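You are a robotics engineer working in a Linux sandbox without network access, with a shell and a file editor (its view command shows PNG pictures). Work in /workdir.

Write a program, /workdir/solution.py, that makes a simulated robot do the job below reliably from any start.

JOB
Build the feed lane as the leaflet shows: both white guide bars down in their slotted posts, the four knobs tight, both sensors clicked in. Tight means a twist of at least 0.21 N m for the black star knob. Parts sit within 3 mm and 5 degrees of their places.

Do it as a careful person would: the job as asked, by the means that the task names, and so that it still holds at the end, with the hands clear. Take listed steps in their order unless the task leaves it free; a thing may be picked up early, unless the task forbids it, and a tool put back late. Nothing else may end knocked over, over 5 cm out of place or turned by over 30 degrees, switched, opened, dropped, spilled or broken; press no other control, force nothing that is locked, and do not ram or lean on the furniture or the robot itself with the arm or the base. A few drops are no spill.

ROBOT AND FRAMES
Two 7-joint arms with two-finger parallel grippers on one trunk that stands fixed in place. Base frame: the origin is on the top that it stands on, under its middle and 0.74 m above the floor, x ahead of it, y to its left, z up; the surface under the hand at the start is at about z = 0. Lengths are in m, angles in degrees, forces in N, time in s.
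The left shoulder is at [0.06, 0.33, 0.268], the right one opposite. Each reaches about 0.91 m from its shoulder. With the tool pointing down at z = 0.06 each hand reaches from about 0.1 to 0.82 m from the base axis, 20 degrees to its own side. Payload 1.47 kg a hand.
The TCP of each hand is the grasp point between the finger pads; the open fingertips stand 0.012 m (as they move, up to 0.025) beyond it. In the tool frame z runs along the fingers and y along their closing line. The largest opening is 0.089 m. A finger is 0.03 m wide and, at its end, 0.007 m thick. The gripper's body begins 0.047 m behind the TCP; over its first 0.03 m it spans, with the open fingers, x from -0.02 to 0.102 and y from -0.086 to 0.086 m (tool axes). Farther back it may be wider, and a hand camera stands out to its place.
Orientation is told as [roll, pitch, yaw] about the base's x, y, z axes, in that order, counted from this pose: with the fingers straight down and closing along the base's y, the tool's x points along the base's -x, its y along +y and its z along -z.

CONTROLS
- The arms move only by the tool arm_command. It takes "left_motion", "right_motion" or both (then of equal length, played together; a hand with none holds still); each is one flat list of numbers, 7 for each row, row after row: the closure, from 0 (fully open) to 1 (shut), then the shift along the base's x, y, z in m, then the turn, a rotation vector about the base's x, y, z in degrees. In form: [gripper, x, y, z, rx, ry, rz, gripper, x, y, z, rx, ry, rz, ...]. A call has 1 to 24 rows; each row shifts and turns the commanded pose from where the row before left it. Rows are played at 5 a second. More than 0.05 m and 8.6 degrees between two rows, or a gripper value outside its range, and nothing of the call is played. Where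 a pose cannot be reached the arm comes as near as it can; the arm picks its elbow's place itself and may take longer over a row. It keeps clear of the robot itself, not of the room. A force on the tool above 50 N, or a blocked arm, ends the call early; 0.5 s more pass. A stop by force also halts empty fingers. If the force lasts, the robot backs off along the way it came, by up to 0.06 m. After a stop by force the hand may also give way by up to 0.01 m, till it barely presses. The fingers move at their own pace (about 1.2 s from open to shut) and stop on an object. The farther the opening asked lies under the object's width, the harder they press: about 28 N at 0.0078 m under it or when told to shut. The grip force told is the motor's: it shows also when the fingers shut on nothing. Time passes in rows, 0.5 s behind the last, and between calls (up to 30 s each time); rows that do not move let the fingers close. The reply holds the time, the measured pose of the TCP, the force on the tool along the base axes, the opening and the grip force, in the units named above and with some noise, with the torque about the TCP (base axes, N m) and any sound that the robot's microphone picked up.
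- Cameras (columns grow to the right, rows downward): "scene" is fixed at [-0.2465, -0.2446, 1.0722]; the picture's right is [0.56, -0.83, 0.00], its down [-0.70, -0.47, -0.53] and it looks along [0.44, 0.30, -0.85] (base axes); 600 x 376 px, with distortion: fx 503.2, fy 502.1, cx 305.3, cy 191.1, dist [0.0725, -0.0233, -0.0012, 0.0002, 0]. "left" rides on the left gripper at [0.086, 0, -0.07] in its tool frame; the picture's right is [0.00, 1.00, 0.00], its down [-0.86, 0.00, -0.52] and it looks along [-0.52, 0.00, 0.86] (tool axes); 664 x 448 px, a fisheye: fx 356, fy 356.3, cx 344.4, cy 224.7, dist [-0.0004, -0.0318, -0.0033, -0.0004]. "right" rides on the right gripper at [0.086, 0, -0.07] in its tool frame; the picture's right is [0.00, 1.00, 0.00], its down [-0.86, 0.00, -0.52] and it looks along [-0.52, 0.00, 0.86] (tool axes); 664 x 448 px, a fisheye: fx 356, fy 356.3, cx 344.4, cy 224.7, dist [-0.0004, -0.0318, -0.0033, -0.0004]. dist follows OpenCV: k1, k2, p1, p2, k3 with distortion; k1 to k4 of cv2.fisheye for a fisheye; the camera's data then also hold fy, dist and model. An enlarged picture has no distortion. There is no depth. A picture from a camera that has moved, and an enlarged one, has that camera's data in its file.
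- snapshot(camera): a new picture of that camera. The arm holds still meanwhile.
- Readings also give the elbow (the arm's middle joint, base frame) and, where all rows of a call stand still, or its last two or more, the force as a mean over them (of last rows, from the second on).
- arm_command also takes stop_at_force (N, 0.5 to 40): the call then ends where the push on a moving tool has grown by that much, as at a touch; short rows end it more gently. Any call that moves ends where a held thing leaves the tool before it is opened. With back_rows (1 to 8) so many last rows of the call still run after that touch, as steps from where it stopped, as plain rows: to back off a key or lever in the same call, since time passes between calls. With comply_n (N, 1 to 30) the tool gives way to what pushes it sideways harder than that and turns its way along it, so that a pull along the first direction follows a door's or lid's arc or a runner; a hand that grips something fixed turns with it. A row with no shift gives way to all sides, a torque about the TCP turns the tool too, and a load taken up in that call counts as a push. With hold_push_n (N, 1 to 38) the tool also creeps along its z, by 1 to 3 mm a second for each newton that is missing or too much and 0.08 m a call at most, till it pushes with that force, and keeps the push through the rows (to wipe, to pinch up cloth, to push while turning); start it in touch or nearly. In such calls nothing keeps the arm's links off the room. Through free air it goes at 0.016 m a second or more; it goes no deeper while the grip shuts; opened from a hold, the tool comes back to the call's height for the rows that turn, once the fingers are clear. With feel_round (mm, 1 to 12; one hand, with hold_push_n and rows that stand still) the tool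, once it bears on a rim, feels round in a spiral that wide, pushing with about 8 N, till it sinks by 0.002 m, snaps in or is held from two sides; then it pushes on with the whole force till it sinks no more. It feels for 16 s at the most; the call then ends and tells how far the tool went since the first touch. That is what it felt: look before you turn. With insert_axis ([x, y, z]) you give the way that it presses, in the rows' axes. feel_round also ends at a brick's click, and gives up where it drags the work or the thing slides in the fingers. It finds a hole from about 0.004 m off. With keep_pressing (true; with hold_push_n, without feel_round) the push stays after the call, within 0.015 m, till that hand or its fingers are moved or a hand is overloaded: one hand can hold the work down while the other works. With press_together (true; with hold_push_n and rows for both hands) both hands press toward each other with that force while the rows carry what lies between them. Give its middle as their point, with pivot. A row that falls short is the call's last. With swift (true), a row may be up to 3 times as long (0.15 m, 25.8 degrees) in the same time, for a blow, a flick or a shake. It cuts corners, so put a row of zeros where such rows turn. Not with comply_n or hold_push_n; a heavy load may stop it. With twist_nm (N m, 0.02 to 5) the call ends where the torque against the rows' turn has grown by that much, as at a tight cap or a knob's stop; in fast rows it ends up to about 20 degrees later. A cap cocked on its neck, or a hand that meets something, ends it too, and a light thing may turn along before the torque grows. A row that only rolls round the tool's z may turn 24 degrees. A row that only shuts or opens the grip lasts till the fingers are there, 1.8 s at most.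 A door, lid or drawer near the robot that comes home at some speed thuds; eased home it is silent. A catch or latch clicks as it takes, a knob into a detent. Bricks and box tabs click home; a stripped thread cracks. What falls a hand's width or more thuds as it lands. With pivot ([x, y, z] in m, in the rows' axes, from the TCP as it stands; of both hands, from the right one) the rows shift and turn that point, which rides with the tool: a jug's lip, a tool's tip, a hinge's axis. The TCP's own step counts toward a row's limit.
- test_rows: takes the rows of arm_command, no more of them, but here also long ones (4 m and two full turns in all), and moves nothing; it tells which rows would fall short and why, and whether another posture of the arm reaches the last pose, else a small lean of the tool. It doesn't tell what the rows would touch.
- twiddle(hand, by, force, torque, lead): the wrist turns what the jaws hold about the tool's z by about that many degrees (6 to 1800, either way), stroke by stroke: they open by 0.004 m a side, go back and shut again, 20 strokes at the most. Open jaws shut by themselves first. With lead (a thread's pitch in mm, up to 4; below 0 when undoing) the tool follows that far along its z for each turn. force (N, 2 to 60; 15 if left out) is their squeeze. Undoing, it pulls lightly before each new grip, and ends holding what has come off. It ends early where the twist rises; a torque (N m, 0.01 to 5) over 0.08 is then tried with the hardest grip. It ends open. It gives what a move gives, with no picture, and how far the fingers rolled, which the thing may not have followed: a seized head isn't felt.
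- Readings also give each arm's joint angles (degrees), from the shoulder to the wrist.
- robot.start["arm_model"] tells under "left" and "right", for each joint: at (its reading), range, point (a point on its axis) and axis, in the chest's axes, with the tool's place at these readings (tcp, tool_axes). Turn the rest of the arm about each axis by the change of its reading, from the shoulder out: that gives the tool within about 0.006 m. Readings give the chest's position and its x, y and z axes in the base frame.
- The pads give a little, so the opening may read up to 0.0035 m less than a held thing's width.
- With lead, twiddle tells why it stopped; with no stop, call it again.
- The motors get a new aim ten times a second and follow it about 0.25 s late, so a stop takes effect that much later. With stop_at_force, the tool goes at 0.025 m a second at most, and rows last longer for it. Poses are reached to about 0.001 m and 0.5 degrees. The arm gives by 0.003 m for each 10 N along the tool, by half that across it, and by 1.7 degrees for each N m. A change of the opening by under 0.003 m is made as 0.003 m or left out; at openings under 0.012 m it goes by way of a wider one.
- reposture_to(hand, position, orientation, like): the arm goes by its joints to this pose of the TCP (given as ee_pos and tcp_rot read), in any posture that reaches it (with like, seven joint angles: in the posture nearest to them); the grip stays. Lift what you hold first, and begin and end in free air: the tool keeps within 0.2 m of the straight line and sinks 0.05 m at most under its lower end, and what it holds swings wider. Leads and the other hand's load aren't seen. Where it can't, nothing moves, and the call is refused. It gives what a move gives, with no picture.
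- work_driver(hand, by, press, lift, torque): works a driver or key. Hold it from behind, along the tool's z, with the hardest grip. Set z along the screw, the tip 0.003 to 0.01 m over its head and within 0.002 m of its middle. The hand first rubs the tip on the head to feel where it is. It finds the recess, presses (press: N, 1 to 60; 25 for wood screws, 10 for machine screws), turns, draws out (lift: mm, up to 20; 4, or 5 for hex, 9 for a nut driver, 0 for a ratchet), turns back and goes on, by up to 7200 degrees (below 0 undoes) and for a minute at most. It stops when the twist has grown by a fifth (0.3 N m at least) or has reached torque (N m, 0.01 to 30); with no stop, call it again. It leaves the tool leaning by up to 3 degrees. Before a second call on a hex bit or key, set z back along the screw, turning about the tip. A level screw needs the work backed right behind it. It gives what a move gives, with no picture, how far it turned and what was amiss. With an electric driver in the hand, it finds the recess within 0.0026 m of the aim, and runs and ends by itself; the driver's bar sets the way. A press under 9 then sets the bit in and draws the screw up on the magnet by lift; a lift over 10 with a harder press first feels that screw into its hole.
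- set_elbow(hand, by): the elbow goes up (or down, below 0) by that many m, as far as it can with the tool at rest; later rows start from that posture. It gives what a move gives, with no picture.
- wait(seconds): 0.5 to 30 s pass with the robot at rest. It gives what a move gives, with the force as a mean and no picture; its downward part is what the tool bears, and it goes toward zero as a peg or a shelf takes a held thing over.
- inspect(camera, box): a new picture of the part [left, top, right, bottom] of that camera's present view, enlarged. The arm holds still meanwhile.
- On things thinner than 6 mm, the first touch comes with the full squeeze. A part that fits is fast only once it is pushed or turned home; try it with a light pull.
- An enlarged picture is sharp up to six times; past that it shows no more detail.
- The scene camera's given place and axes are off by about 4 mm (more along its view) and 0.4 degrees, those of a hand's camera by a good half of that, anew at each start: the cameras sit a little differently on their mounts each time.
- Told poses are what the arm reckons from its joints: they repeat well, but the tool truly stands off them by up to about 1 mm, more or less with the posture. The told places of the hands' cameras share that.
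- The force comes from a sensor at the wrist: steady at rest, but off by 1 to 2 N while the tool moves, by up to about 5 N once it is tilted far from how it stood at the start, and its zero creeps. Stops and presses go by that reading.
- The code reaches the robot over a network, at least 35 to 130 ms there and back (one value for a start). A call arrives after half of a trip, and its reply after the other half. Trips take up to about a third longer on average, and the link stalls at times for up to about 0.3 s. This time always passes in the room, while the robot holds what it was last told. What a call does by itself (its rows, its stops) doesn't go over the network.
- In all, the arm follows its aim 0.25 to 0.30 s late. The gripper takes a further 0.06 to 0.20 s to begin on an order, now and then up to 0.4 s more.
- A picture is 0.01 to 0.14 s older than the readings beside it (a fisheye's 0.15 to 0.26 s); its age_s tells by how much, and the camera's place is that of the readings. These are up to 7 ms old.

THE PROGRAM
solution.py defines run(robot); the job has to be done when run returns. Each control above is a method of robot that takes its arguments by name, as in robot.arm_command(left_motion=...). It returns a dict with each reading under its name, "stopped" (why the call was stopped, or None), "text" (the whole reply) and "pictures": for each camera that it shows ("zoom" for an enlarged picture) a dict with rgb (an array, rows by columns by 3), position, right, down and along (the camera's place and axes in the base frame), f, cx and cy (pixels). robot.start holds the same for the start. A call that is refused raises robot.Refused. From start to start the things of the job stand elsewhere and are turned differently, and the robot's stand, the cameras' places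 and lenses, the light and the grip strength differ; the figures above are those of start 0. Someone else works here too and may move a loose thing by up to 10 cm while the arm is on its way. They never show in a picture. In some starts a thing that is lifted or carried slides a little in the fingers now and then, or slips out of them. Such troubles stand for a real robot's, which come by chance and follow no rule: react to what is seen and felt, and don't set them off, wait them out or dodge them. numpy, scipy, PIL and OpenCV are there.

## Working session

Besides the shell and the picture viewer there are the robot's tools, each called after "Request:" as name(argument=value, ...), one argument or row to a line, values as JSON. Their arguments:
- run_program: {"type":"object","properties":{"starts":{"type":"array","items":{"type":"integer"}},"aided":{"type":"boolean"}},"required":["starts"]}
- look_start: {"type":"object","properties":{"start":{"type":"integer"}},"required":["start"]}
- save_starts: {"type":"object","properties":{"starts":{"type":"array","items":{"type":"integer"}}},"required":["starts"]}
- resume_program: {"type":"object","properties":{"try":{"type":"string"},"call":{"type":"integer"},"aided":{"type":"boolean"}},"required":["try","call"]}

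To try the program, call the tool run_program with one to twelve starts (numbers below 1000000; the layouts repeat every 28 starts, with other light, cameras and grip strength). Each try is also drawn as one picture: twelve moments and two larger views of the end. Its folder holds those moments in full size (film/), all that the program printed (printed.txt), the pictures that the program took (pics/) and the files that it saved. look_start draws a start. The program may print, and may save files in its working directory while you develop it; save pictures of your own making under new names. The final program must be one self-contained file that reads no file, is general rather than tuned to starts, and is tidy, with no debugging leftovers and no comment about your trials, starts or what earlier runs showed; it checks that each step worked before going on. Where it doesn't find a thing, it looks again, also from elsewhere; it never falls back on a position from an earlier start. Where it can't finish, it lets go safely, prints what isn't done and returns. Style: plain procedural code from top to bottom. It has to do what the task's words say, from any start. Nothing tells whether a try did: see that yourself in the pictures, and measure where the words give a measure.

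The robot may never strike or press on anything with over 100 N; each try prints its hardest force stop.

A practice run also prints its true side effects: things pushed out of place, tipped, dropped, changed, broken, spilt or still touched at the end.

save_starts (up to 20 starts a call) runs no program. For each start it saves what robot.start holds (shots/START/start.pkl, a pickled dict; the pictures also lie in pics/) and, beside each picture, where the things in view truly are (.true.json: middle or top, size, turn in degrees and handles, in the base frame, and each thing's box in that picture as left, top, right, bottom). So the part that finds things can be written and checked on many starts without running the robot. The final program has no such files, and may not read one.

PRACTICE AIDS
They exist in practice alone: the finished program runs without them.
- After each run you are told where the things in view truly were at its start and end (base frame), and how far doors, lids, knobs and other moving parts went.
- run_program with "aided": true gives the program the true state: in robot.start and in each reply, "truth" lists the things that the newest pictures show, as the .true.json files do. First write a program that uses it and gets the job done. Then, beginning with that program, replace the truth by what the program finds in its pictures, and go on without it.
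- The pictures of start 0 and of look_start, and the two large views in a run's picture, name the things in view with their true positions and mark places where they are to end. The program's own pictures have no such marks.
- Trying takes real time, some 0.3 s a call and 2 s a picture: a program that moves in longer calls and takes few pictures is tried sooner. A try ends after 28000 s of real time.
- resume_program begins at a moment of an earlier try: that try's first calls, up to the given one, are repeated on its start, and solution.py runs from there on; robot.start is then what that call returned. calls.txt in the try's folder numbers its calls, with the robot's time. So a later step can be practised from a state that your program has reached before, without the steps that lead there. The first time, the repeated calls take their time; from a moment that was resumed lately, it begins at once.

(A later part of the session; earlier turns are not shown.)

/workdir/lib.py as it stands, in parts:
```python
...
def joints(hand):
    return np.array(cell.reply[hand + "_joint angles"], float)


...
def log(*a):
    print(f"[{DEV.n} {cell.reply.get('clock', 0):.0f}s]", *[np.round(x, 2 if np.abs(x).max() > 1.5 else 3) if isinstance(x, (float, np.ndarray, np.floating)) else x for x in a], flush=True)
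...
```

```bash
cd /workdir; cat > pl.sh <<'E'
#!/bin/bash
f=runs/$1/log.txt; [ -f $f ] || f=runs/$1/printed.txt
grep -v -E '^(left|right)_|^le?$|^chest|checkpoint' $f | sed -E 's/np.float64//g; s/clock: [0-9.]*//; s/; the commanded pose is now the measured one//g; s/\(\{"(left|right) joints.*//; s/  */ /g; s/\[ /[/g; s/ \]/]/g; s/([0-9])\. /\1 /g; s/([ [-])0\./\1./g; s/it sank and bears again, or is held from two sides/held/' | cut -c1-${W:-170}
E
./pl.sh 015_start1 | grep -v -E 'new |locate|lifted|STRAY|REFUS| grip ' | sed -n '/plan bar/,$p' | head -90
```

```text
[482 777s] plan bar right [.426 -.391 .049] 1 .348
[500 813s] in hand [-0 -.097 .846] [-.007 -.361 .272] [.815 .815] [1 .889 .89]
[502 816s] bar lever .03 [-.03 -.02 .01] [0 -1.5 -7.2]
[504 823s] sank -.588 [-.9 -2.3 -4.2] [-.2 -.05 -.1]
[509 828s] seat bar [.295 -.336 1.199] [-.332 .25 -.05] .819 [.634 .909 .563]
[509 828s] plan bar right [.371 .129 .049] 0 .165
[526 855s] in hand [-0 -.961 1.419] [-.059 -.069 .002] [.632 .485] [1 .691 .694]
[528 858s] bar lever -.05 [-.05 .03 .] [.1 -1.4 -7.2]
[530 865s] sank -.628 [.3 -1.1 -5.3] [-.25 .06 -.03]
[535 869s] seat bar [-.1 .8 1.61] [.445 -.083 -.161] .811 [.633 .908 .562]
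[535 869s] plan bridge right [.512 -.476 .006] 0 .008
[557 901s] in hand [-.159 -.837 .725] [.094 -.397 .216] [.653 .655] [.591 .645 .662]
[557 901s] base [-.167 .212 -.309] [-.027 .004 -.061] .601 [.266 .3 .436]
[559 906s] sank 12.63 [0 -1.5 -1.3]
[560 909s] felt : held 
[560 909s] at [-.168 -.128 -.169]
[565 914s] seat bridge [.423 .162 -.321] [-.073 .151 -.078] .595 [.075 .051 .194]
[565 914s] plan bridge left [.387 .207 .006] 1 .008
[580 934s] in hand [.034 -1.349 .081] [.098 .029 .077] [.642 .642] [.654 .601 .651]
[580 934s] base [1.219 .783 .609] [.011 -.024 .031] .538 [.261 .298 .45]
[582 939s] sank 11.56 [1.2 .4 -1.]
[583 944s] felt held 
[583 944s] at [-1.81 -.39 -.94]
[588 948s] seat bridge [-.08 .236 -.405] [-.054 .145 -.25] .595 [.07 .052 .191]
[588 948s] plan knob right [.385 -.583 .012] 0 .002
Trouble: the fingers did not close on the knob as expected.
[605 971s] plan knob right [.33 -.554 .012] 0 .003
[620 991s] in hand [-.187 -1.222 .269] [-.066 -.04 .] [.496 .479] [.488 .534 .568]
[620 991s] base [.729 .512 .556] [-.098 -.057 -.042] .553 [.291 .058 .438]
[622 995s] sank 7.87 [-.1 -1.9 .3]
[623 1060s] twiddle None [-2.45 -.23 4.87] [-28.7 -76.3 30.3 171.1 28.7 84.4 116.5] ({'fingers rolled': 1040.0, 'strokes': 7}, 'fingers rolled: 1040.0 | strokes: 7')
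[624 1123s] twiddle None [-1.148 .574 1.067] [-26 -74.2 28.1 171.8 27.2 82.1 108.6] ({'fingers rolled': 890.0, 'strokes': 6}, 'fingers rolled: 890.0 | strokes: 6')
[625 1157s] twiddle the twist at the wrist rose to the torque asked for [-1.65 -.03 -.63] [17.3 -68 -12.1 173.1 -11.9 75.8 -34.8] ({'fingers rolled': 216.0, 'strokes': 4}
[630 1162s] seat knob [.218 .742 .976] [.775 -.62 -.] .498 [.189 .22 .36]
[630 1162s] plan knob right [.174 -.462 .012] 1 .002
[647 1185s] in hand [-.127 -.96 .153] [-.04 .244 -.] [.486 .444] [.441 .58 .529]
[647 1185s] base [.893 .905 .071] [.05 -.08 -.029] .63 [.253 .058 .389]
[649 1189s] sank 8.31 [-.4 -1.4 .6]
[650 1252s] twiddle None [-1.59 -2.03 5.11] [44.4 -5.1 -39.6 132.1 175.8 -51.2 174.6] ({'fingers rolled': 683.0, 'strokes': 7}, 'fingers rolled: 683.0 | strokes: 7')
[651 1288s] twiddle the arm has no room for the strokes [-1.49 -.23 5.81] [44.3 -5.1 -39.2 131.9 176 -51.3 175.] ({'fingers rolled': 2.0, 'strokes': 5}, 'fingers rolled: 
Trouble: the arm fell short of its aim.
[657 1295s] plan knob right [.337 -.315 .146] 1 .945
Trouble: the arm fell short of its aim.
 <671 arm_command stopped: stopped in row 4 (right hand): the held thing left the tool>
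Trouble: stopped in row 4 (right hand): the held thing left the tool.
[836 1518s] plan knob right [.194 .209 .012] 3 .0
[857 1552s] in hand [2.05 .22 -1.94] [-.14 2.77 .] [.492 .551] [.56 .544 .578]
[857 1552s] base [.231 .091 -.175] [.051 .043 -.018] .517 [.251 .06 .386]
[859 1556s] sank 19.68 [.1 -1.7 -.1]
[860 1563s] felt : held 
[860 1563s] at [-3.55 -.27 10.78]
[861 1570s] felt : held 
[861 1570s] at [-3.55 -.07 10.38]
[862 1638s] twiddle None [-4.65 .03 4.98] [-.2 -25.9 62.3 140 25.3 54.2 175.3] ({'fingers rolled': 1210.0, 'strokes': 7}, 'fingers rolled: 1210.0 | strokes: 7')
[863 1702s] twiddle None [-3.55 1.23 1.08] [-2.3 -26.6 64.4 140.1 26.5 53.7 175.8] ({'fingers rolled': 900.0, 'strokes': 6}, 'fingers rolled: 900.0 | strokes: 6')
[864 1726s] twiddle the twist at the wrist rose to the torque asked for [-4.65 .53 .98] [15.8 -16.3 47.8 140.4 12.4 50.9 95.4] ({'fingers rolled': 84.0, 'strokes': 3}, 'f
[869 1730s] seat knob [.076 .071 .827] [-.341 .004 -.] .552 [.206 .192 .376]
Trouble: the arm did not take the planned posture.
Trouble: the arm did not take the planned posture.
[1315 2249s] relay knob right [.095 -.031 .012] [.445 -.105 .012] 15.0
[1330 2278s] in hand [-.096 -1.182 .266] [-.045 .359 .012] [.544 .503] [.505 .583 .577]
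[1333 2280s] in hand [-.164 .107 .109] [-.099 -.149 .027] [.595 .581] [.586 .626 .655]
[1335 2284s] set down [-.006 .167 .553]
[1499 2482s] plan knob right [.445 -.105 .012] 1 .0
[1516 2506s] in hand [.074 -.771 .61] [-.001 .211 .] [.482 .446] [.451 .55 .535]
[1516 2506s] base [-.154 .6 -.502] [-.04 -.014 .004] .408 [.281 .181 .497]
Trouble: the arm fell short of its aim.
Trouble: the arm fell short of its aim.
[1526 2518s] in hand [.003 -.112 -.682] [.014 -.19 -.] [.474 .479] [.417 .518 .508]
[1529 2521s] in hand [-.103 .242 .356] [-.148 -.432 -.] [.506 .442] [.471 .59 .557]
[1531 2525s] set down [.425 .289 .848]
[1675 2687s] plan knob right [.445 -.195 .012] 1 .0
[1691 2710s] in hand [.252 -.846 .351] [-.062 -.002 .] [.488 .432] [.453 .563 .537]
[1691 2710s] base [.088 .801 -.548] [-.028 -.01 .042] .417 [.272 .159 .46]
Trouble: the arm fell short of its aim.
Trouble: the arm fell short of its aim.
[1701 2723s] in hand [-.162 .069 -.233] [-.011 -.4 .] [.471 .482] [.406 .537 .5]
[1704 2726s] in hand [-.203 -.273 -.153] [-.116 -.321 -.] [.515 .499] [.488 .597 .565]
[1706 2730s] set down [.907 .397 .812]
[1851 2900s] plan knob right [.445 -.195 .012] 1 .0
[1867 2923s] in hand [.122 -.798 .153] [-.127 .037 .] [.491 .42] [.45 .579 .527]
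[1867 2923s] base [.166 .552 -.32] [-.001 -.041 -.008] .417 [.274 .154 .472]
Trouble: the arm fell short of its aim.
Trouble: the arm fell short of its aim.
[1877 2936s] in hand [-.221 -.2 -.093] [.013 -.252 .001] [.501 .491] [.443 .564 .534]
[1880 2939s] in hand [.052 .149 -.259] [-.075 -.151 .] [.527 .529] [.486 .637 .556]
[1882 2943s] set down [.375 .495 .658]
[2031 3115s] plan knob right [.445 -.195 .012] 1 .0
[2047 3137s] in hand [1.69 -1.02 -2.53] [.03 2.11 .] [.496 .531] [.471 .538 .512]
[2047 3137s] base [.17 .486 -.678] [.028 .003 -.012] .415 [.275 .172 .467]
```

```bash
cd /workdir; for s in 1 5 7 12; do echo "== $s"; ./pl.sh 015_start$s | grep -E '\] seat ' | awk '{$1="";$2="";$3=""; print}' | sed -E 's/ \[[^]]*\]$//' ; done
```

```text
== 1
   strip [.36 -.17 -4.85] [1.59 .06 -.03] .719
   strip [.02 -.22 -3.99] [1.72 .02 -.08] .707
   block [.025 .326 1.086] [-.219 -.143 -.187] .616
   post [.485 -.338 -.338] [-.105 -.062 .784] .449
   post [-.24 1.97 -1.94] [.098 .142 .807] .567
   post [.047 -.881 -.584] [-.418 -.142 .593] .66
   post [.381 1.166 -.691] [.007 -.04 -.346] .379
   bar [.295 -.336 1.199] [-.332 .25 -.05] .819
   bar [-.1 .8 1.61] [.445 -.083 -.161] .811
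   bridge [.423 .162 -.321] [-.073 .151 -.078] .595
   bridge [-.08 .236 -.405] [-.054 .145 -.25] .595
   knob [.218 .742 .976] [.775 -.62 -.] .498
   knob [.076 .071 .827] [-.341 .004 -.] .552
== 5
   strip [.11 -.22 -2.09] [1.058 .034 .033] .738
   strip [-.05 .25 -3.31] [1.179 .01 -.176] .754
   block [1.1 .19 1.55] [-.093 -.296 -.323] .511
   post [-.185 .368 -.819] [.266 .235 .056] .594
   post [1.62 1.2 -.4] [-.228 -.039 .056] .5
   post [.446 1.156 -.421] [.048 .109 -.023] .472
   post [.455 -.328 -.44] [-.202 .029 -.192] .661
   bar [-.15 -.26 3.06] [-.112 -.106 -.027] .748
   bar [-.37 .41 2.68] [-.07 -.248 .01] .801
   bridge [.998 .177 -.224] [-.072 .245 -.36] .604
   bridge [.228 1.377 -.642] [-.147 .584 -.13] .582
   knob [-.694 -.244 1.277] [-.33 1.64 .] .464
== 7
   strip [.03 -.99 -2.41] [-1.184 -.029 -.185] .787
   strip [.1 .04 -1.66] [-.789 -.003 -.054] .781
   block [-.655 .236 .766] [.045 -.413 -.155] .638
   post [-.346 .505 -1.394] [.326 .127 -.243] .65
   post [-.54 .288 -1.278] [.063 .074 .119] .643
   post [-.639 -.793 -.652] [.034 -.073 .162] .609
   post [-1.339 .228 -.53] [.043 .138 .707] .628
   bar [.05 -.36 1.68] [-.378 .014 -.075] .755
   bar [-.06 -.42 1.57] [-.274 -.027 -.21] .74
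   bridge [.71 -.554 -.28] [.109 -.038 .09] .717
   bridge [-.936 .641 -.676] [.011 .462 -.049] .567
   knob [-.576 -.456 1.167] [-1.189 1.093 -.] .449
   knob [-1.054 -.205 1.037] [-.48 1.61 .] .455
   knob [-.51 -.047 .549] [-.134 -.117 .] .563
   knob [-1.281 .804 .556] [-.244 .597 -.] .484
   sensor [.353 .492 .753] [-1.256 .057 -.] .593
   sensor [.704 -.048 -.698] [2.26 .01 -.] .604
== 12
   strip [.2 .18 -3.21] [.801 .063 .09] .677
   strip [-1.02 -1.04 -2.45] [-2.25 -.16 -.07] .634
   block [.04 .03 1.97] [-.012 .111 .242] .6
   post [-.178 .381 -1.117] [.099 .044 -.529] .513
   post [-.168 -1.073 .022] [-.104 .102 .063] .477
   post [-.448 -.634 -1.183] [-.175 -.016 .025] .41
   post [-.213 -1.202 -1.12] [.021 .026 -.139] .658
   bar [.23 -.19 2.63] [-.198 .194 -.108] .833
   bar [.34 -.14 3.1] [-.201 .28 .042] .875
   bridge [.928 -.107 .276] [-.047 .077 -.181] .655
   bridge [.135 -.787 -.435] [.014 .247 -.217] .613
   knob [.188 .218 1.027] [-.034 .216 -.] .583
   knob [.406 .217 1.013] [.428 -.669 -.] .527
   knob [-.436 -1.366 1.237] [-.532 1.095 -.] .477
   knob [.095 -.97 .86] [.009 -.005 -.] .459
   sensor [.49 -1.53 .06] [-2.08 -.07 .] .573
   sensor [.697 1.048 .284] [-.236 -.063 .] .503
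```

```bash
cd /workdir; ls; wc -l src/*.py dbg.py; cat build.sh; cat dbg.py; cat pl.sh
```

```text
__pycache__
armfit.py
bak
build.sh
dbg.py
dev.py
devp.py
e1.py
e2.py
e3.py
e4.py
e5.py
e6.py
e7.py
e8.py
e9.py
explib.py
iktest.py
kin0.py
kv.py
layouts
lib.py
mastm.py
mont.py
mounts.pkl
o1.txt
o2.txt
offl.py
pics
pl.sh
plate_fit.pkl
ra.pkl
rb.pkl
rc.pkl
rd.pkl
runs
shots
solution.py
src
start0
t1.py
t10.py
t11.py
t12.py
t13.py
t14.py
t15.py
t16.py
t17.py
t18.py
t19.py
t2.py
t3.py
t4.py
t5.py
t6.py
t7.py
t8.py
t9.py
t_col.py
t_self.py
tri.py
truths.py
   66 src/a_geom.py
  194 src/b_arm.py
  253 src/c_move.py
  110 src/d_models.py
  162 src/e_see.py
  227 src/f_find.py
  163 src/g_parts.py
  254 src/h_plan.py
  387 src/i_work.py
   46 dbg.py
 1862 total
#!/bin/bash
# build.sh            dev build        build.sh RUN CALL [extra.py]   resume build       build.sh final
cd /workdir
cat src/[a-z]_*.py dbg.py > lib.py
if [ "$1" == final ]; then cat src/[a-z]_*.py | grep -v '  # dbg$' > solution.py
elif [ -n "$2" ]; then (cat lib.py; echo "CALL = $2"; echo "STATE = '$(cat runs/$1/state_$2.b64)'"; [ -n "$3" ] && cat $3) > solution.py
else (cat lib.py; [ -n "$1" ] && cat $1) > solution.py; fi
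python3 -m py_compile solution.py


# ---- dev harness
import pickle, zlib, base64, traceback
np.set_printoptions(precision=3, suppress=True, linewidth=200)
DEV = SimpleNamespace(n=0, pics=[], t0=time.time(), keep=True)
def log(*a):
    print(f"[{DEV.n} {cell.reply.get('clock', 0):.0f}s]", *[np.round(x, 2 if np.abs(x).max() > 1.5 else 3) if isinstance(x, (float, np.ndarray, np.floating)) else x for x in a], flush=True)
def keep(pictures, tag, kind, T):
    if not DEV.keep: return
    out = []
    for p in pictures:
        q = SimpleNamespace(**vars(p)); q.rgb = cv2.imencode('.png', p.rgb.astype(np.uint8))[1]; q.slopes = q.colours = None; q.fingers = [F for _, F in p.fingers]; out.append(q)
    pickle.dump(dict(pics=out, tag=tag, kind=kind, T=T, parts=[dict(kind=p.kind, pose=place_of(p), seat=p.seat, held=held_by(p)) for p in cell.parts], plate=cell.plate), open(f'k_{DEV.n:04d}_{tag}.pkl', 'wb'))
def extras():
    r = cell.reply
    return {k: v for k, v in r.items() if not k.startswith(('left_', 'right_', 'chest')) and k not in ('clock', 'stopped', 'text', 'pictures', 'truth')} or '', ' | '.join(l for l in r['text'].splitlines() if not l.startswith(('left_', 'right_', 'chest', 'clock')))[:300]
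def checkpoint():
    st = {k: v for k, v in vars(cell).items() if k not in ('robot', 'reply', 'lens')}
    st['lens'] = {h: SimpleNamespace(**{**vars(l), 'rgb': np.zeros(l.rgb.shape[:2], np.uint8), 'fingers': [], 'slopes': None, 'colours': None}) for h, l in cell.lens.items()}
    open(f'state_{DEV.n}.b64', 'wb').write(base64.b64encode(zlib.compress(pickle.dumps(st))))
    log('checkpoint')
class Counted:
    def __init__(self, robot): self.r = robot; self.start = robot.start; self.Refused = robot.Refused
    def __getattr__(self, name):
        f = getattr(self.r, name)
        def g(**k):
            DEV.n += 1
            r = f(**k)
            if r.get('stopped') and not {'stop_at_force', 'feel_round', 'torque'} & set(k): print(f'   <{DEV.n} {name} stopped: {r["stopped"]}>')
            return r
        return g
real_run = run
def run(robot):
    robot = Counted(robot)
    try:
        if 'STATE' in globals():
            vars(cell).update(pickle.loads(zlib.decompress(base64.b64decode(STATE)))); cell.robot, cell.reply, DEV.n = robot, robot.start, CALL; vars(cell).setdefault('lost_at', None)
            resumed()
        else:
            real_run(robot)
    except Exception:
        traceback.print_exc(limit=-4, file=__import__('sys').stdout)
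    log('end', round(time.time() - DEV.t0), 's real', round(time.process_time()), 's cpu')
def resumed():
    build()
#!/bin/bash
f=runs/$1/log.txt; [ -f $f ] || f=runs/$1/printed.txt
grep -v -E '^(left|right)_|^le?$|^chest|checkpoint' $f | sed -E 's/np.float64//g; s/clock: [0-9.]*//; s/; the commanded pose is now the measured one//g; s/\(\{"(left|right) joints.*//; s/  */ /g; s/\[ /[/g; s/ \]/]/g; s/([0-9])\. /\1 /g; s/([ [-])0\./\1./g; s/it sank and bears again, or is held from two sides/held/' | cut -c1-${W:-170}
```

```bash
cd /workdir; cat src/a_geom.py src/b_arm.py
```

```text
"""Builds the feed lane: finds the plate and the parts with the hand cameras, then fits
strips, stop block, posts, guide bars, bridges, knobs and sensors in the leaflet's order."""
import time
from itertools import product
from types import SimpleNamespace

import cv2
import numpy as np
from scipy.optimize import least_squares
from scipy.spatial.transform import Rotation

HANDS = ("left", "right")
cell = SimpleNamespace()        # the robot, its last reply and all that is known about the bench
inv, norm = np.linalg.inv, np.linalg.norm


# ------------------------------------------------------------------ poses (4 x 4 matrices)

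def pose(shift=(0, 0, 0), turn=(0, 0, 0)):
    """A pose from a shift (m) and a rotation vector (degrees)."""
    T = np.eye(4)
    T[:3, :3] = Rotation.from_rotvec(turn, degrees=True).as_matrix()
    T[:3, 3] = shift
    return T


def flat(x=0.0, y=0.0, z=0.0, yaw=0.0):
    return pose((x, y, z), (0, 0, yaw))


def carry(T, points):
    return np.asarray(points) @ T[:3, :3].T + T[:3, 3]


def turn_between(A, B):
    """The rotation vector (base axes, degrees) that turns A into B."""
    return Rotation.from_matrix(B[:3, :3] @ A[:3, :3].T).as_rotvec(degrees=True)


def apart(A, B):
    return norm(B[:3, 3] - A[:3, 3]), norm(turn_between(A, B))


def nudged(T, shift=(0, 0, 0), turn=(0, 0, 0)):
    """T shifted along, and turned on the spot about, the base axes."""
    N = pose(turn=turn) @ T
    N[:3, 3] = T[:3, 3] + shift
    return N


def raised(T, height):
    return nudged(T, (0, 0, height))


def between(A, B, step, angle):
    """Poses on the straight way from A (left out) to B."""
    shift, turn = B[:3, 3] - A[:3, 3], turn_between(A, B)
    n = int(max(1, np.ceil(norm(shift) / step), np.ceil(norm(turn) / angle)))
    return [nudged(A, shift * k / n, turn * k / n) for k in range(1, n + 1)]


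def unit(v):
    return v / np.maximum(norm(v, axis=-1, keepdims=True), 1e-12)


DOWN = pose(turn=(0, 180, 0))   # the tool at orientation [0, 0, 0]


# ------------------------------------------------------------------ the robot's shape

# Capsules (link, end, end, radius) with all joints at zero; x, inward, z from the shoulder.
ARM_CAPSULES = [
    (0, (0, 0, -0.265), (0, 0, 0), 0.05),
    (2, (0, 0.03, 0), (0, 0.076, 0), 0.048),
    (2, (0, 0.076, 0), (0, 0.076, 0.105), 0.048),
    (2, (0, 0.076, 0.105), (0, 0, 0.11), 0.047),
    (2, (0, 0, 0.11), (0, 0, 0.19), 0.046),
    (3, (0, 0, 0.19), (0.025, 0.028, 0.27), 0.045),
    (3, (0.0525, 0.028, 0.293), (0.0525, -0.03, 0.293), 0.044),
    (4, (0.0525, -0.075, 0.293), (-0.025, -0.072, 0.375), 0.042),
    (4, (-0.025, -0.072, 0.375), (-0.025, 0, 0.38), 0.042),
    (4, (-0.025, 0, 0.38), (-0.025, 0, 0.48), 0.041),
    (5, (-0.025, 0, 0.48), (-0.025, -0.06, 0.56), 0.034),
    (5, (-0.025, -0.06, 0.59), (-0.025, -0.055, 0.6355), 0.036),
    (6, (-0.025, 0, 0.6355), (-0.101, 0, 0.66), 0.041),
    (6, (-0.101, 0, 0.645), (-0.101, 0, 0.725), 0.040)]
# The camera mast between the arms, in the base frame.
MAST_CAPSULES = [((0, 0, 0), (0, 0, 0.02), 0.054), ((0, 0, 0.05), (0, 0, 0.08), 0.036),
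                 *(((0.02, y, 0.102), (0.064, y, 0.102), 0.012) for y in (-0.017, 0, 0.017)),
                 ((-0.085, 0, 0.105), (0, 0, 0.102), 0.033), ((0, 0, 0.12), (-0.16, 0, 0.73), 0.022),
                 ((-0.16, 0, 0.73), (-0.16, 0, 0.85), 0.022), ((-0.13, -0.04, 0.84), (-0.13, 0.04, 0.84), 0.055)]
# The gripper's housing and camera as spheres (x, y, z, radius) in the tool frame.
HOUSING = np.array([(0, 0, -0.128, 0.041), (0, 0.016, -0.097, 0.035), (0, -0.016, -0.097, 0.035),
                    (0, -0.033, -0.067, 0.023), (0, -0.011, -0.067, 0.023), (0, 0.011, -0.067, 0.023),
                    (0, 0.033, -0.067, 0.023), (-0.045, 0, -0.105, 0.025), (0.06, 0, -0.105, 0.013),
                    (0.089, 0, -0.077, 0.021)])
FULL_GAP = 0.0888
PAIRS_APART = {0: 4, 2: 5, 3: 6, 4: 7}      # link: the first later link that can meet it


def beads(a, b, radius):
    points = np.linspace(a, b, int(np.ceil(norm(np.subtract(a, b)) / (0.8 * radius))) + 1)
    return np.c_[points, np.full(len(points), radius)]


def tip_reach(gap):
    """How far the fingertips stand beyond the TCP; the fingers swing on 55 mm links."""
    return np.sqrt(0.055 ** 2 - (gap / 2 - 0.009) ** 2) - 0.0302


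def finger_spheres(gap):
    tip = tip_reach(gap)
    rows = [(x, r, back, r) for back, r, xs in ((0.0035, 0.0035, (-0.012, -0.004, 0.004, 0.012)),
                                                (0.010, 0.005, (-0.011, 0, 0.011)),
                                                (0.019, 0.007, (-0.009, 0, 0.009)),
                                                (0.031, 0.0095, (-0.007, 0.007)),
                                                (0.045, 0.013, (-0.004, 0.004))) for x in xs]
    rows += [(0, 0.024, 0.062, 0.016), (0, 0.024, 0.083, 0.016)]
    return np.array([(x, side * (gap / 2 + out), tip - back, r) for x, out, back, r in rows for side in (-1, 1)])


def build_arm(hand):
    """Joint axes, tool and body spheres of one arm, with all joints turned back to zero."""
    told = cell.robot.start["arm_model"][hand]
    chest = np.array(cell.robot.start["chest position"])
    T, points, axes = np.eye(4), [], []
    for point, axis, angle in zip(told["point"] + chest, unit(np.array(told["axis"])), told["at"]):
        points.append(carry(T, point))
        axes.append(T[:3, :3] @ axis)
        T = T @ pose(point, -angle * axis) @ pose(-point)
    tool = pose(told["tcp"] + chest)
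    tool[:3, :3] = Rotation.from_matrix(np.array(told["tool_axes"]).T).as_matrix()
    mirror = np.array([1, -np.sign(points[0][1]), 1])
    groups = [(link, beads(points[0] + mirror * a, points[0] + mirror * b, r)) for link, a, b, r in ARM_CAPSULES]
    return SimpleNamespace(points=np.array(points), axes=np.array(axes), tool=T @ tool,
                           limits=np.array(told["range"], float), spheres=np.vstack([s for _, s in groups]),
                           links=np.concatenate([[link] * len(s) for link, s in groups]))


def link_poses(hand, Q):
    """How each link has moved from its zero place, for postures Q (n x 7, degrees)."""
    arm, a = cell.arms[hand], np.radians(Q)[..., None, None]
    K = np.cross(np.eye(3), arm.axes[:, None])
    steps = np.tile(np.eye(4), (len(Q), 8, 1, 1))
    R = np.eye(3) + np.sin(a) * K + (1 - np.cos(a)) * (K @ K)
    steps[:, 1:, :3, :3] = R
    steps[:, 1:, :3, 3] = arm.points - (R @ arm.points[..., None])[..., 0]
    for k in range(2, 8):
        steps[:, k] = steps[:, k - 1] @ steps[:, k]
    return steps


def tool_poses(hand, Q):
    return link_poses(hand, np.atleast_2d(Q))[:, 7] @ cell.arms[hand].tool


def step_toward(hand, Q, T, damping):
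    """One least-norm step of postures Q toward tool pose T, and the error before it."""
    arm, links = cell.arms[hand], link_poses(hand, Q)
    tool = links[:, 7] @ arm.tool
    axes = (links[:, :7, :3, :3] @ arm.axes[..., None])[..., 0]
    points = (links[:, :7, :3, :3] @ arm.points[..., None])[..., 0] + links[:, :7, :3, 3]
    J = np.concatenate([np.cross(axes, tool[:, None, :3, 3] - points), 0.3 * axes], axis=2)
    error = np.c_[T[:3, 3] - tool[:, :3, 3],
                  0.3 * Rotation.from_matrix(T[:3, :3] @ tool[:, :3, :3].transpose(0, 2, 1)).as_rotvec()]
    pull = np.linalg.solve(J.transpose(0, 2, 1) @ J + damping ** 2 * np.eye(6), error[..., None])
    step = np.degrees((J @ pull)[..., 0])
    return step / np.maximum(1, np.abs(step).max(axis=1, keepdims=True) / 25), norm(error, axis=1)


def postures_for(hand, T, count):
    """Postures that reach tool pose T: from the present one and from scattered ones."""
    arm = cell.arms[hand]
    low, high = arm.limits[:, 0] + 5, arm.limits[:, 1] - 5
    reach = T[:3, 3] - arm.points[0]
    facing = np.degrees(np.arctan2(reach[1], reach[0])) * arm.axes[0, 2]
    Q = np.array([facing, -10, 0, 115, 0, 70, 0]) + cell.rng.normal(size=(count, 7)) * (35, 30, 35, 25, 25, 25, 90)
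    Q[count // 2:] = cell.rng.uniform((-175, -100, -175, 60, -175, -60, -175), (175, 60, 175, 175, 175, 120, 175),
                                      (count - count // 2, 7))
    Q[0] = joints(hand)
    for damping in [0.05] * 16 + [0.01] * 14:
        step, error = step_toward(hand, Q, T, damping)
        Q += step
        Q[:, ::2] = (Q[:, ::2] + 180) % 360 - 180
        Q[:, 1::2] = np.clip(Q[:, 1::2], low[1::2], high[1::2])
    return Q[(error < 5e-4) & (Q >= low).all(axis=1) & (Q <= high).all(axis=1) & (Q[:, 3] > 30)]


def follow(hand, Q, poses):
    """The postures that the arm takes along straight moves through the poses (steps x n x 7),
    and for which of the starting postures Q that goes smoothly."""
    limits = cell.arms[hand].limits
    way, smooth = [Q], np.ones(len(Q), bool)
    for A, B in zip(poses, poses[1:]):
        for T in between(A, B, 0.012, 6):
            before = Q
            for _ in range(2):
                step, error = step_toward(hand, Q, T, 0.004)
                Q = Q + step
            smooth &= (error < 0.002) & (np.abs(Q - before).max(axis=1) < 14) & (Q[:, 3] > 29)
            smooth &= ((Q > limits[:, 0] + 3) & (Q < limits[:, 1] - 3)).all(axis=1)
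            way.append(Q)
    return np.array(way), smooth


def hand_spheres(gap, load=None):
    """The gripper, and what it holds, as spheres in the tool frame."""
    return np.vstack([HOUSING, finger_spheres(gap)] + ([] if load is None else [load]))


def body_spheres(hand, Q, gripper):
    """Middles (n x spheres x 3), radii and link numbers of the whole arm in postures Q."""
    arm, links = cell.arms[hand], link_poses(hand, Q)
    local = np.vstack([arm.spheres[:, :3], carry(arm.tool, gripper[:, :3])])
    owner = np.r_[arm.links, np.full(len(gripper), 7)]
    middles = np.empty((len(Q), len(local), 3))
    for k in np.unique(owner):
        middles[:, owner == k] = local[owner == k] @ links[:, k, :3, :3].transpose(0, 2, 1) + links[:, k, None, :3, 3]
    return middles, np.r_[arm.spheres[:, 3], gripper[:, 3]], owner


def present_spheres(hand, loaded=True):
    gripper = present_gripper(hand) if loaded else hand_spheres(finger_gap(hand))
    middles, radii, owner = body_spheres(hand, joints(hand)[None], gripper)
    return np.c_[middles[0], radii], owner


def sphere_gap(A, ra, B, rb):
    squared = (A ** 2).sum(-1)[..., :, None] + (B ** 2).sum(-1)[..., None, :] - 2 * A @ np.swapaxes(B, -1, -2)
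    return (np.sqrt(np.maximum(squared, 0)) - ra[:, None] - rb).min(axis=(-1, -2))


def box_gaps(points, boxes):
    """Signed distance from each point to the nearest of the boxes, each a (pose, half sizes)."""
    gaps = np.full(points.shape[:-1], 1.0)
    for T, half in boxes:
        near = np.abs(points[..., 2] - T[2, 3]) < np.abs(T[2, :3]) @ half + 0.12
        if near.any():
            d = np.abs((points[near] - T[:3, 3]) @ T[:3, :3]) - half
            gaps[near] = np.minimum(gaps[near], norm(np.maximum(d, 0), axis=-1) + np.minimum(d.max(axis=-1), 0))
    return gaps


def room_gaps(points, boxes):
    """Distance to the walls, the bench top and the boxes."""
    return np.minimum.reduce([cell.wall_x - points[..., 0], points[..., 1] - cell.wall_y, points[..., 2],
                              box_gaps(points, boxes)])


def clearances(hand, Q, gripper, boxes, others):
    """Room to spare in postures Q: of the links and of the hand to the surroundings, and of both
    to the robot itself. `others` are the spheres of the mast and the other arm."""
    middles, radii, owner = body_spheres(hand, Q, gripper)
    free = room_gaps(middles, boxes) - radii
    moving = owner > 0
    own = [sphere_gap(middles[:, moving], radii[moving], others[:, :3], others[:, 3])]
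    for link, later in PAIRS_APART.items():
        own.append(sphere_gap(middles[:, owner == link], radii[owner == link],
                              middles[:, owner >= later], radii[owner >= later]))
    return free[:, moving & (owner < 7)].min(axis=1), free[:, owner == 7].min(axis=1), np.min(own, axis=0)
```

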